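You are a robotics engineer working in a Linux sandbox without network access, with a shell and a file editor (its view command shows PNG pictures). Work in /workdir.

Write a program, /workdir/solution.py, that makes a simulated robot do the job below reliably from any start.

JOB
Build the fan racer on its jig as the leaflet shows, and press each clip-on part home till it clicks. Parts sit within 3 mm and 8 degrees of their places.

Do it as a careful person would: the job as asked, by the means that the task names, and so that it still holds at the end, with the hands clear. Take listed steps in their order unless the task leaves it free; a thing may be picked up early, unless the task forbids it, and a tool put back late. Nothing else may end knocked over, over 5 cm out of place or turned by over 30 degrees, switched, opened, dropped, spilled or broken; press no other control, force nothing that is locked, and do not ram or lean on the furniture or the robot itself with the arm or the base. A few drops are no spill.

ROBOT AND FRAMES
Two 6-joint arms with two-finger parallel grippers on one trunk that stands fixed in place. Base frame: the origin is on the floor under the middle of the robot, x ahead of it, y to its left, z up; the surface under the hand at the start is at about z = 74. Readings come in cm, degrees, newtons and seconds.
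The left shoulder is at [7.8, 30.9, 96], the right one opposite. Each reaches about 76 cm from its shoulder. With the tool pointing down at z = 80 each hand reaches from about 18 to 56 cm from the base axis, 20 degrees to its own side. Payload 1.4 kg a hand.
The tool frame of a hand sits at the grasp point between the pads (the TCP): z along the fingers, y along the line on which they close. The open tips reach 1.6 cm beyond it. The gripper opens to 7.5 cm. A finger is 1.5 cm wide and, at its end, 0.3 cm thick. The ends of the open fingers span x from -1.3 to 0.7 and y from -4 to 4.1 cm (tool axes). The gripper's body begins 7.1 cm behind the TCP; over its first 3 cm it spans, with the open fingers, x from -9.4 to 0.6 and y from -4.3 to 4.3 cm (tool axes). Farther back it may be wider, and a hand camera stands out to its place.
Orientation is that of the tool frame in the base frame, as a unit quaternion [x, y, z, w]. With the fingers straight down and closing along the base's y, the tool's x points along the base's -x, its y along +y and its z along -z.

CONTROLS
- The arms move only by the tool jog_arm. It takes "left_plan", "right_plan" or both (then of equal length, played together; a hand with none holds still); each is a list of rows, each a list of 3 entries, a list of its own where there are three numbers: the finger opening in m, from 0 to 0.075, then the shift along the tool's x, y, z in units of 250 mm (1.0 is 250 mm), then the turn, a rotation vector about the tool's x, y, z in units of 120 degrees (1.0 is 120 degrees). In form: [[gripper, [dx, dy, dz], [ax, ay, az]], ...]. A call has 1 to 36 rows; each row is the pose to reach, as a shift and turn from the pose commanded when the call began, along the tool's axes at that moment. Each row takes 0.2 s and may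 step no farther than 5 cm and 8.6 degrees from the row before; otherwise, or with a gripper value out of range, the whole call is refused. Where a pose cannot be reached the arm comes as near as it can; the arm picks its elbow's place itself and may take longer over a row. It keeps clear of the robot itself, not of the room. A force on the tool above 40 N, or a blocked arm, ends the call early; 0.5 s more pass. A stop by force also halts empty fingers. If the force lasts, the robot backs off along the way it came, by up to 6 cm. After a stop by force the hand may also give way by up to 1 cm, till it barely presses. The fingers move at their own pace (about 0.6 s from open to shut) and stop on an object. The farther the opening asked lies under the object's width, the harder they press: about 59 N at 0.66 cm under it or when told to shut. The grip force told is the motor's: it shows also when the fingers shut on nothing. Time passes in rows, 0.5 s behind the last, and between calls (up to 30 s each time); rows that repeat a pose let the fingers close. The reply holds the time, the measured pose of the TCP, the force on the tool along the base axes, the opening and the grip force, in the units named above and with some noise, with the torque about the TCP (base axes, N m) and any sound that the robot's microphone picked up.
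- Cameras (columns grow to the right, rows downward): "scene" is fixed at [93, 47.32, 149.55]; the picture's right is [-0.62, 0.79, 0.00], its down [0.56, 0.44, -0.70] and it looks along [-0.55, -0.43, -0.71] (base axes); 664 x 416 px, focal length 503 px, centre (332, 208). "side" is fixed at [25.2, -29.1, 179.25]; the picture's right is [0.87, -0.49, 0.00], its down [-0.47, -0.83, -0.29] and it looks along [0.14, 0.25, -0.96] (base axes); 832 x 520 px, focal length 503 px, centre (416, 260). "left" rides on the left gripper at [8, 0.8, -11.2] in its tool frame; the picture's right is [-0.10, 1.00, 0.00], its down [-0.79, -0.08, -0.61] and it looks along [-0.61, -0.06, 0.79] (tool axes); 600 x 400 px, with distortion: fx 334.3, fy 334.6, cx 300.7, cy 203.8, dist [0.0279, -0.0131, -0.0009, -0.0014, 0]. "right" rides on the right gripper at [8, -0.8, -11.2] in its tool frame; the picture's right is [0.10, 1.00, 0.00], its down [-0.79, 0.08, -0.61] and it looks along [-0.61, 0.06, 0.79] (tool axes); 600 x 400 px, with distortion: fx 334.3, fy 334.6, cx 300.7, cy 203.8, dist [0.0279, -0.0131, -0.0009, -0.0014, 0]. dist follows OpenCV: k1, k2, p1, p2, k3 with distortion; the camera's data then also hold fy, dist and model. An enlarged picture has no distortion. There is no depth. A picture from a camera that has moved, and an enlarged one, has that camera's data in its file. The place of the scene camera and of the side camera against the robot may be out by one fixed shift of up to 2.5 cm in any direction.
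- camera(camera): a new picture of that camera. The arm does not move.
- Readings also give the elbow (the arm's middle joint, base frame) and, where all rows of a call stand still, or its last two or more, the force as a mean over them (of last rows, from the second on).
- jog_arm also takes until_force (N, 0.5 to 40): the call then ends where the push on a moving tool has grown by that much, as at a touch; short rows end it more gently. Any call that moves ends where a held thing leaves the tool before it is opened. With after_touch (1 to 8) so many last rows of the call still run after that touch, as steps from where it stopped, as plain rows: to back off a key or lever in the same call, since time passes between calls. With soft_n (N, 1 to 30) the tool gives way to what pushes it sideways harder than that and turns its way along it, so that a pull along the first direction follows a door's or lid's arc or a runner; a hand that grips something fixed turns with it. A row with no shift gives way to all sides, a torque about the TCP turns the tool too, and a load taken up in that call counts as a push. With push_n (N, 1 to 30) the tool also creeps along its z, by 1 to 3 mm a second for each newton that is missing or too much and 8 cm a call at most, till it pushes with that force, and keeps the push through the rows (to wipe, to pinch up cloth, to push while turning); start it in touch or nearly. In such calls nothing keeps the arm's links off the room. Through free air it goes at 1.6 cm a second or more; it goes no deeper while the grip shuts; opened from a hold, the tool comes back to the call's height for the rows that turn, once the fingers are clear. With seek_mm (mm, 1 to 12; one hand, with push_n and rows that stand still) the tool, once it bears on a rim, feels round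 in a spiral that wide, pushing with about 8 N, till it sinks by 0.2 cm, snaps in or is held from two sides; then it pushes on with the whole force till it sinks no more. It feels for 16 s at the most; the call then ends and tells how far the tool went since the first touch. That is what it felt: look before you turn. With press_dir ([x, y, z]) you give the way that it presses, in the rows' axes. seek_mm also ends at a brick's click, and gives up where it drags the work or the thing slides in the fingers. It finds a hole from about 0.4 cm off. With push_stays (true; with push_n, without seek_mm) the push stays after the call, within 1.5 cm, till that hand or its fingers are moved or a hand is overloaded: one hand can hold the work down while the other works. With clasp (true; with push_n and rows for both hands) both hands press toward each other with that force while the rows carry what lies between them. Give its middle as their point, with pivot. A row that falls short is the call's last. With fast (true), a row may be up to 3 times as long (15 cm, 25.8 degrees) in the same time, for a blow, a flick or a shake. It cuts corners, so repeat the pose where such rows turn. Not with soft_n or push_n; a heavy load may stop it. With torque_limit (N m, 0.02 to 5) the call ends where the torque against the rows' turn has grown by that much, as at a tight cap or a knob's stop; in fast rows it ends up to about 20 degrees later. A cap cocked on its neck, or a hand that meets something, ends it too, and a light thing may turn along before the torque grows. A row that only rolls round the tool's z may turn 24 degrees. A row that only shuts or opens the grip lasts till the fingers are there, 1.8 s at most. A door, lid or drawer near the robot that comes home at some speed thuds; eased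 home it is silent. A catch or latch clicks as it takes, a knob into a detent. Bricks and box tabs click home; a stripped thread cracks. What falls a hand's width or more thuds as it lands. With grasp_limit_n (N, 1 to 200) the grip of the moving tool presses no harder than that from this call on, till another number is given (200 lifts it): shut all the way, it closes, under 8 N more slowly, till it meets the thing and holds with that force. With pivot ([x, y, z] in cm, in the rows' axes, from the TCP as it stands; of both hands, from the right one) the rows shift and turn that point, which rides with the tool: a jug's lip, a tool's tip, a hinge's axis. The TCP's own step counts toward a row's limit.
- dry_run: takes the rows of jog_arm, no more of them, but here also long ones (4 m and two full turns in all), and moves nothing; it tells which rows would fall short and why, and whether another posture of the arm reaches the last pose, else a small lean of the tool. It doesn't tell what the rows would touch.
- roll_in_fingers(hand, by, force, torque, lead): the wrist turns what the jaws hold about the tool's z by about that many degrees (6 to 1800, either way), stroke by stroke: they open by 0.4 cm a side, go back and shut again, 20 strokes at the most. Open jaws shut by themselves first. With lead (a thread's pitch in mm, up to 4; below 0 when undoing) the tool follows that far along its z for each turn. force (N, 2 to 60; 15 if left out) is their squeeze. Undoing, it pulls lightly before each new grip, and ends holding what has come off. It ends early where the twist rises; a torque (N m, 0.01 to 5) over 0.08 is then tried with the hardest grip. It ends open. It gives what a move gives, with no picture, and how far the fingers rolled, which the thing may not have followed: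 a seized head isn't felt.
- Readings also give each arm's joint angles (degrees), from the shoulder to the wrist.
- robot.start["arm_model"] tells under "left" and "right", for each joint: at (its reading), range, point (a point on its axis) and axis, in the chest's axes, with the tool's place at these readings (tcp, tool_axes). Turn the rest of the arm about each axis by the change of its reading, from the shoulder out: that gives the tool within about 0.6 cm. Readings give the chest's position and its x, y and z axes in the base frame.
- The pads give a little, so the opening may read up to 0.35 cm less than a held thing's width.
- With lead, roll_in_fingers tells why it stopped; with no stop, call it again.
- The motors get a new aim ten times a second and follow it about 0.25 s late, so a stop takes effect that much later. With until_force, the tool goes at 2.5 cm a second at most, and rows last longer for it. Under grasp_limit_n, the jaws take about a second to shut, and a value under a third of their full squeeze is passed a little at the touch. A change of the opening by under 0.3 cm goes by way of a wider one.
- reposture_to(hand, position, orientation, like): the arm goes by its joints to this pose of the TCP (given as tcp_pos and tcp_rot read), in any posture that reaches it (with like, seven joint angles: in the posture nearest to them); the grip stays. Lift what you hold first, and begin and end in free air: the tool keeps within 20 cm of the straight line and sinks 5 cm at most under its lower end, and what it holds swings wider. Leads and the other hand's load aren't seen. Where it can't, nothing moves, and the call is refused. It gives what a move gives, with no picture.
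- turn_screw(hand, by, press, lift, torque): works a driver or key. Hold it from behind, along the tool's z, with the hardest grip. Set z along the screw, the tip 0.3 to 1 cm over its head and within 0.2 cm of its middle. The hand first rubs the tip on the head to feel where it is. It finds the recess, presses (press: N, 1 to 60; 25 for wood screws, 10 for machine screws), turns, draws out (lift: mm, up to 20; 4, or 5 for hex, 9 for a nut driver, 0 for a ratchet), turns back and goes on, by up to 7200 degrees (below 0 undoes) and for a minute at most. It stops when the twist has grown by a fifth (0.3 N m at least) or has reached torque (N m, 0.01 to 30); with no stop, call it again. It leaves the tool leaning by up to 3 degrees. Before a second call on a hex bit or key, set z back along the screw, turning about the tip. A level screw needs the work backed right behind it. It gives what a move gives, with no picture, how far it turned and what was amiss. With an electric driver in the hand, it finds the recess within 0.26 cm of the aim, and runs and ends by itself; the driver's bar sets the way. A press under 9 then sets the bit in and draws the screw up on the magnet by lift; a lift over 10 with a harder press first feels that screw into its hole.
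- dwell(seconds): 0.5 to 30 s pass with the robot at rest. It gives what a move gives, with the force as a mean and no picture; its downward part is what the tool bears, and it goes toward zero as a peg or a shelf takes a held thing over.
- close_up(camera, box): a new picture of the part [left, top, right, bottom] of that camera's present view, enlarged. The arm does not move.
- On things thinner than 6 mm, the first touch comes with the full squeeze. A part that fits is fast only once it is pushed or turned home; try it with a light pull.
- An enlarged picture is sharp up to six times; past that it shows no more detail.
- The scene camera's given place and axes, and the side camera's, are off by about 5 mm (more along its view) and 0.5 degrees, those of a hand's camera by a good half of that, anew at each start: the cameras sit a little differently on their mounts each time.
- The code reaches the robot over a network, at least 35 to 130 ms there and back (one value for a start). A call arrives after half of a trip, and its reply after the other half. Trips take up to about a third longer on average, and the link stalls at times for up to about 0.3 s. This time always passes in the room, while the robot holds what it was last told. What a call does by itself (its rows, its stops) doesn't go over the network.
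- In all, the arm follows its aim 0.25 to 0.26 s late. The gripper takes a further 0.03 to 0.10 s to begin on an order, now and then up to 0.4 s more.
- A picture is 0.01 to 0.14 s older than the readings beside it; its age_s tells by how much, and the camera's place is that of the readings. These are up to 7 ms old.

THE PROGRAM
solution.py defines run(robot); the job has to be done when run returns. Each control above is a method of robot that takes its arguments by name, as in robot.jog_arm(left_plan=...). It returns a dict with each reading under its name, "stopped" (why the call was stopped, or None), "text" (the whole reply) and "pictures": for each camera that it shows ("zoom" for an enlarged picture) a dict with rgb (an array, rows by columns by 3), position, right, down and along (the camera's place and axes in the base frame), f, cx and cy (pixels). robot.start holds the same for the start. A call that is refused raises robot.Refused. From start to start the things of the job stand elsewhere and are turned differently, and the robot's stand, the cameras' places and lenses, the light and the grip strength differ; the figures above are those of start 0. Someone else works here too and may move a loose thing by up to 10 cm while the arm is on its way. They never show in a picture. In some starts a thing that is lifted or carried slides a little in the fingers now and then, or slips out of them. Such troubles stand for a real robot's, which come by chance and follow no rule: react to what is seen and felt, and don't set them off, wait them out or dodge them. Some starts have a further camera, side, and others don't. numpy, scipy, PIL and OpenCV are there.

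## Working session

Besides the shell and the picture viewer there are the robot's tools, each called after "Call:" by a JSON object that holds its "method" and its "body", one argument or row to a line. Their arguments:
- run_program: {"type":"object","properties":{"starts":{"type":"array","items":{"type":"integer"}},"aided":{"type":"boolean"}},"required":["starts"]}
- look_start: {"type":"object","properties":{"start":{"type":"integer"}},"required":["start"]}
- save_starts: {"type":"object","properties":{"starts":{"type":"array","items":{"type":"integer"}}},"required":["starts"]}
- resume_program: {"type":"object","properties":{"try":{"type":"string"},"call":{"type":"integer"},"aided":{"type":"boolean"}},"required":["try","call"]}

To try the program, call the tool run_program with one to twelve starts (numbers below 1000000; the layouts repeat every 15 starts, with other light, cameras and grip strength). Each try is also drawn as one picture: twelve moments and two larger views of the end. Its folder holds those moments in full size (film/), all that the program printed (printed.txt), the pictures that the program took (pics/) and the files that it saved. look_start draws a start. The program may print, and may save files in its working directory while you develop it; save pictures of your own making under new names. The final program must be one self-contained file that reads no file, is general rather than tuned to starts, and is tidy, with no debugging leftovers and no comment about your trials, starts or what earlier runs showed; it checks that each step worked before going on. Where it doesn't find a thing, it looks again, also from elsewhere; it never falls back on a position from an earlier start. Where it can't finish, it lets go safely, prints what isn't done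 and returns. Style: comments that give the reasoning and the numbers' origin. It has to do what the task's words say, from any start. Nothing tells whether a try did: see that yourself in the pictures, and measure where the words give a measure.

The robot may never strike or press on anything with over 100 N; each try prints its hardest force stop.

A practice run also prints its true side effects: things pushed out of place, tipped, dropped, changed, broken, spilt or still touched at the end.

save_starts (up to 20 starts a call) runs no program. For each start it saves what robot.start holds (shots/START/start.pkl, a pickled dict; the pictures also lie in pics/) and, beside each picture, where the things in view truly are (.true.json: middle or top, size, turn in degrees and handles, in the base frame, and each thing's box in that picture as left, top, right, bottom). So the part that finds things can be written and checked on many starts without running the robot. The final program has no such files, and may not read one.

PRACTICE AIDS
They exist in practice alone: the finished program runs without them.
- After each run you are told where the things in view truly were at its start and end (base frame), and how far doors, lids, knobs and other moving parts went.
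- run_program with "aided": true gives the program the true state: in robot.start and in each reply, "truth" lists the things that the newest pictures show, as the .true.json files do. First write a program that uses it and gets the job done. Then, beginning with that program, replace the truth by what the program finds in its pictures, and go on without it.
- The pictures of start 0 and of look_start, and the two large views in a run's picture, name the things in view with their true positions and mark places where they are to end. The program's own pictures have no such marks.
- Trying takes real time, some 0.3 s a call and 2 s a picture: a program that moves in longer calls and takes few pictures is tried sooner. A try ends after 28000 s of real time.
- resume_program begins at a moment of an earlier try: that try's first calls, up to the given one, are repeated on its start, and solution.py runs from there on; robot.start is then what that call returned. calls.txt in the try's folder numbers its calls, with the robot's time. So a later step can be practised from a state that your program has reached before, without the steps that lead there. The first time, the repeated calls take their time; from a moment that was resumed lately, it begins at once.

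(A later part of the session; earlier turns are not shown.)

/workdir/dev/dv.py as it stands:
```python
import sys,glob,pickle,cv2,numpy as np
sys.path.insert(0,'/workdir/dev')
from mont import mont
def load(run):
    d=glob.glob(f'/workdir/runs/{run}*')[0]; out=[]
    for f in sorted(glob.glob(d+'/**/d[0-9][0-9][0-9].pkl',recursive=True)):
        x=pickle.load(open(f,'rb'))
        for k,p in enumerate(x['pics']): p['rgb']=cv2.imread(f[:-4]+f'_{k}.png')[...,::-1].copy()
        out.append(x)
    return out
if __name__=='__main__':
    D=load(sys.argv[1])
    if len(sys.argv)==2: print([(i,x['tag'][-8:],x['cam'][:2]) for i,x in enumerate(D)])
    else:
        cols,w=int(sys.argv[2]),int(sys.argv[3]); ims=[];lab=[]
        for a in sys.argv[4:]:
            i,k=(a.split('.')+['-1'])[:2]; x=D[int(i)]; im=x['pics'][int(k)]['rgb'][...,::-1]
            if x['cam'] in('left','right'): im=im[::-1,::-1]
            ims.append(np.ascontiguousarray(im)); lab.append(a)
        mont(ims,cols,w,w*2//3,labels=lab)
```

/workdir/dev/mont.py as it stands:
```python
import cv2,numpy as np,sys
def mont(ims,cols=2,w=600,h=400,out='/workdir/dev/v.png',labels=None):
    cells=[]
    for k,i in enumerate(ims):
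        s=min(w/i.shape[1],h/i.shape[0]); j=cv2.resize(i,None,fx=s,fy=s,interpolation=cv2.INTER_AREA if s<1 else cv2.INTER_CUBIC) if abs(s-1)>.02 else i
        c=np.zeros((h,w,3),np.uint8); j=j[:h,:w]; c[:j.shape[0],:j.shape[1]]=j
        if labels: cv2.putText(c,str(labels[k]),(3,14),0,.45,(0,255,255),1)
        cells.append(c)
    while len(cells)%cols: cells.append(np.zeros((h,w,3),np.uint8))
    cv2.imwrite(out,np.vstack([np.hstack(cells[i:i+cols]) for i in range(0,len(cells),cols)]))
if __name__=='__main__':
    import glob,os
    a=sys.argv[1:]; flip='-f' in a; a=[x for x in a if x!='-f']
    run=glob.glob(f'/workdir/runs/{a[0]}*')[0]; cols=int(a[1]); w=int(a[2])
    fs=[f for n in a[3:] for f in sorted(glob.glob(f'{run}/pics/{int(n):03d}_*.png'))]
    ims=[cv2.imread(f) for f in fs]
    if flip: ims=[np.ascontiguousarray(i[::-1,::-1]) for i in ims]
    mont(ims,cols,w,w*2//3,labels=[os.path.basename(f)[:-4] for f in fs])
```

View /workdir/dev/v.png

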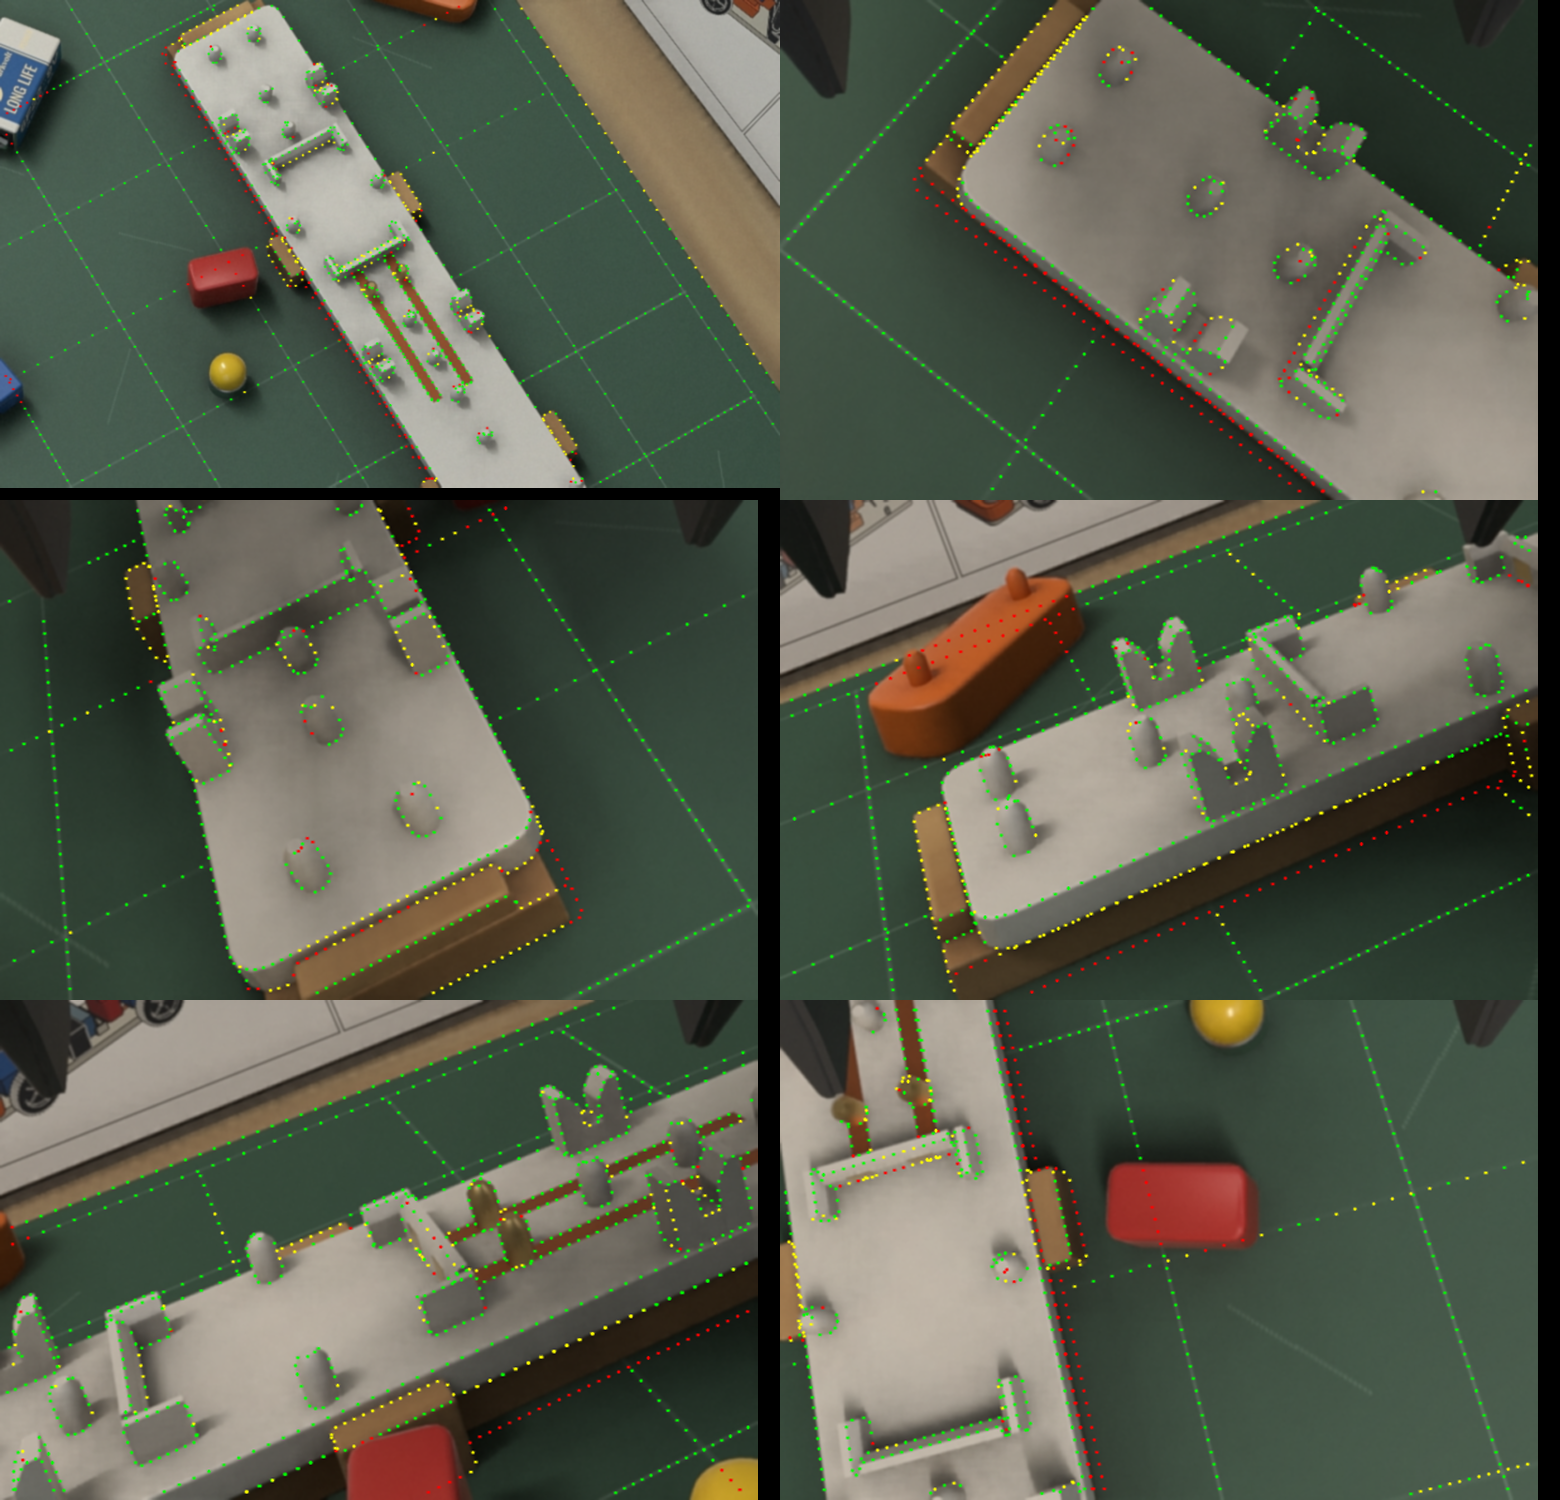

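```bash
cd /workdir; python3 - <<'EOF'
import sys; sys.path.insert(0,'dev')
from dv import *
D8=load('007_start8'); D2=load('007_start2'); D10=load('007_start10'); D13=load('006_start13'); E8=load('006_start8')
print([(i,x['tag']) for i,x in enumerate(E8)])
ims=[D10[4],D10[6],D10[7],D2[9],D2[10],D2[11],D2[12],D2[13],D2[15],E8[5],E8[6],E8[10]]
mont([np.ascontiguousarray(x['pics'][-1]['rgb'][::-1,::-1,::-1]) for x in ims],3,600,396,labels=list(range(20)))
EOF
```

```text
[(0, 'racer motor'), (1, 'motor pylon'), (2, 'motor clamp'), (3, 'pink propeller'), (4, 'fan guard'), (5, 'fan guard'), (6, 'fan guard'), (7, 'fan guard'), (8, 'tail fin'), (9, 'tail fin'), (10, 'tail fin'), (11, 'tail fin'), (12, 'chassis'), (13, 'chassis'), (14, 'chassis'), (15, 'chassis'), (16, 'chassis'), (17, 'chassis')]
```

View /workdir/dev/v.png

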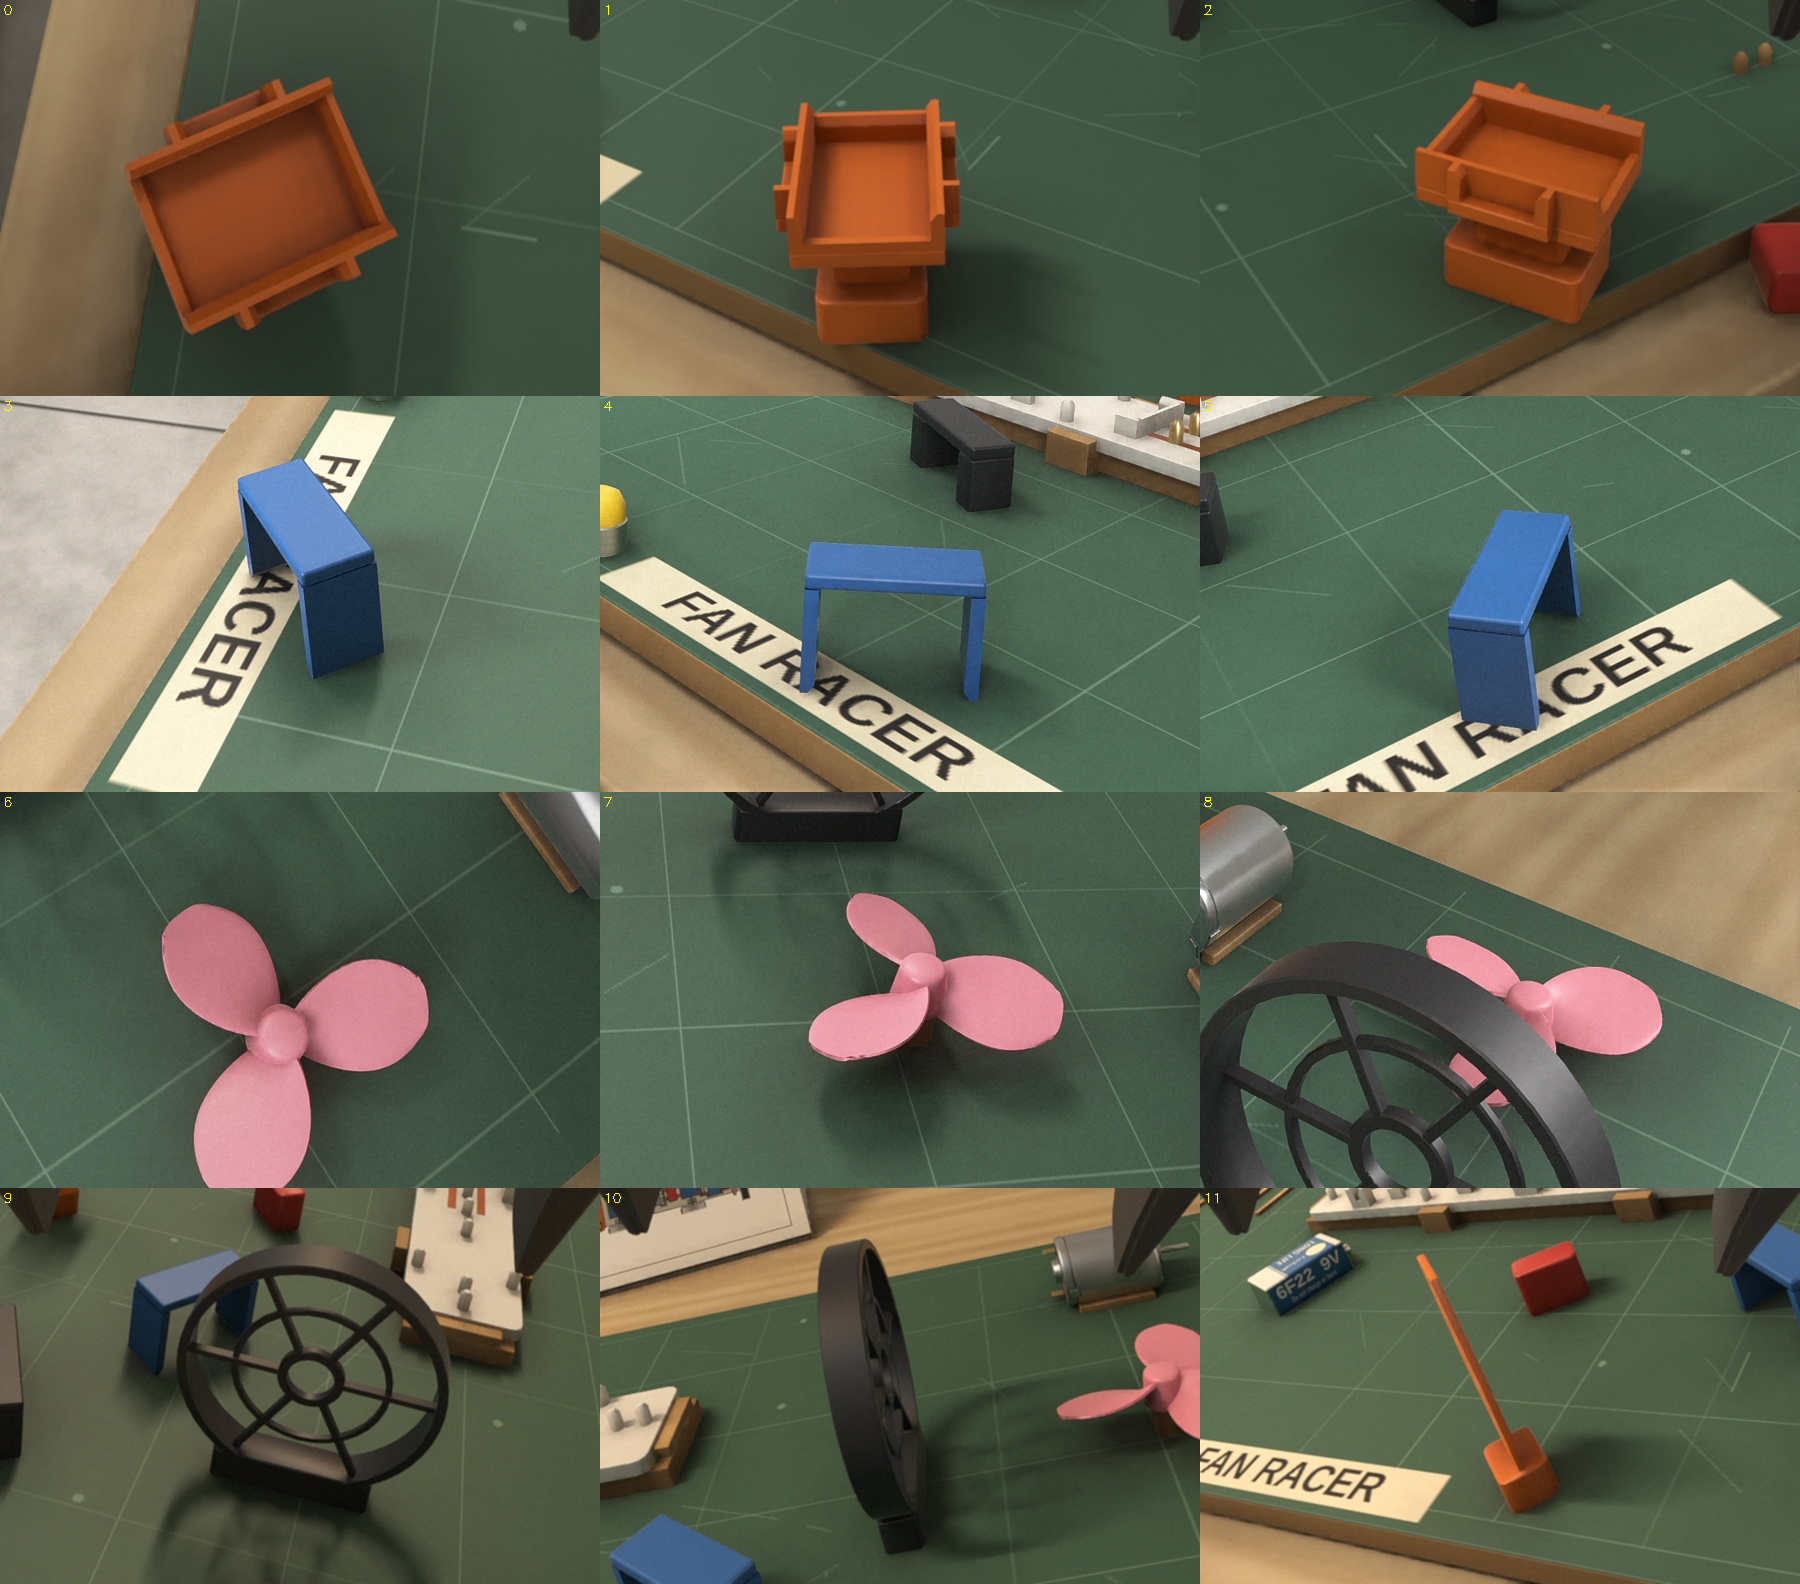

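```bash
cd /workdir; ls -la . src dev runs; wc -l src/* dev/*.py
```

```text
.:
total 44
drwxr-xr-x  8 agent agent 4096 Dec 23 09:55 .
drwxr-xr-x 22 root  root  4096 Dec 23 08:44 ..
drwxr-xr-x  2 agent agent 4096 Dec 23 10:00 dev
drwxr-xr-x  2 agent agent 4096 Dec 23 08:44 pics
drwxr-xr-x 13 agent agent 4096 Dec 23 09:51 runs
drwxr-xr-x 17 agent agent 4096 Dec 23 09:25 shots
-rw-r--r--  1 agent agent 6879 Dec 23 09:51 solution.py
drwxr-xr-x  2 agent agent 4096 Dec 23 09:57 src
drwxr-xr-x  3 agent agent 4096 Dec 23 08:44 start0

dev:
total 18296
drwxr-xr-x 2 agent agent    4096 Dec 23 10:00 .
drwxr-xr-x 8 agent agent    4096 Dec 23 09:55 ..
-rw-r--r-- 1 agent agent    1816 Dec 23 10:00 P.json
-rw-r--r-- 1 agent agent    3954 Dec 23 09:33 base.py
-rw-r--r-- 1 agent agent    1015 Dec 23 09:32 camerr.py
-rw-r--r-- 1 agent agent     915 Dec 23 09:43 dv.py
-rw-r--r-- 1 agent agent    1228 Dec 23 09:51 e1.py
-rw-r--r-- 1 agent agent     783 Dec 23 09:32 fitkin.py
-rw-r--r-- 1 agent agent    2117 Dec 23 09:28 kin.py
-rw-r--r-- 1 agent agent    1697 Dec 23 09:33 kin0.py
-rw-r--r-- 1 agent agent 2912159 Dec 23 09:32 leaf1.png
-rw-r--r-- 1 agent agent 2925876 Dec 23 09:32 leaf2.png
-rw-r--r-- 1 agent agent    4498 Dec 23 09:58 lib.py
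-rw-r--r-- 1 agent agent    1085 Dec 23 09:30 mont.py
-rw-r--r-- 1 agent agent    3064 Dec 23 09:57 pm.py
-rw-r--r-- 1 agent agent    1969 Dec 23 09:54 rect.py
-rw-r--r-- 1 agent agent     666 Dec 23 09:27 sheet.py
-rw-r--r-- 1 agent agent 3556598 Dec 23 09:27 sheet0.png
-rw-r--r-- 1 agent agent 2986992 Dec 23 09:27 sheet1.png
-rw-r--r-- 1 agent agent     833 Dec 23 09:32 stitch.py
-rw-r--r-- 1 agent agent     481 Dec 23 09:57 t1.py
-rw-r--r-- 1 agent agent    1617 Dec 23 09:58 t2.py
-rw-r--r-- 1 agent agent     527 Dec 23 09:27 truths.py
-rw-r--r-- 1 agent agent 3579095 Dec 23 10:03 v.png
-rw-r--r-- 1 agent agent 2682655 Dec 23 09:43 v1.png

runs:
total 52
drwxr-xr-x 13 agent agent 4096 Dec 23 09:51 .
drwxr-xr-x  8 agent agent 4096 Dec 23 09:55 ..
drwxr-xr-x  4 agent agent 4096 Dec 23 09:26 002_start0
drwxr-xr-x  4 agent agent 4096 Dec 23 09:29 003_start0
drwxr-xr-x  4 agent agent 4096 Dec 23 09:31 004_start0
drwxr-xr-x  4 agent agent 4096 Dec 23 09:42 005_start0
drwxr-xr-x  4 agent agent 4096 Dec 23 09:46 006_start13
drwxr-xr-x  4 agent agent 4096 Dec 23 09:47 006_start8
drwxr-xr-x  4 agent agent 4096 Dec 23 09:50 007_start10
drwxr-xr-x  4 agent agent 4096 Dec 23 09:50 007_start2
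drwxr-xr-x  4 agent agent 4096 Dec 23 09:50 007_start6
drwxr-xr-x  4 agent agent 4096 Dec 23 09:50 007_start8
drwxr-xr-x  4 agent agent 4096 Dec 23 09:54 008_start0

src:
total 40
drwxr-xr-x 2 agent agent  4096 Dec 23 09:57 .
drwxr-xr-x 8 agent agent  4096 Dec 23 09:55 ..
-rw-r--r-- 1 agent agent  6098 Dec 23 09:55 a_geo.py
-rw-r--r-- 1 agent agent  1464 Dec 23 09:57 b_models.py
-rw-r--r-- 1 agent agent 19382 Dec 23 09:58 c_fit.py
  159 src/a_geo.py
   20 src/b_models.py
  348 src/c_fit.py
   70 dev/base.py
   19 dev/camerr.py
   20 dev/dv.py
   21 dev/e1.py
   13 dev/fitkin.py
   42 dev/kin.py
   34 dev/kin0.py
   78 dev/lib.py
   18 dev/mont.py
   40 dev/pm.py
   32 dev/rect.py
   14 dev/sheet.py
   15 dev/stitch.py
   10 dev/t1.py
   28 dev/t2.py
   12 dev/truths.py
  993 total
```

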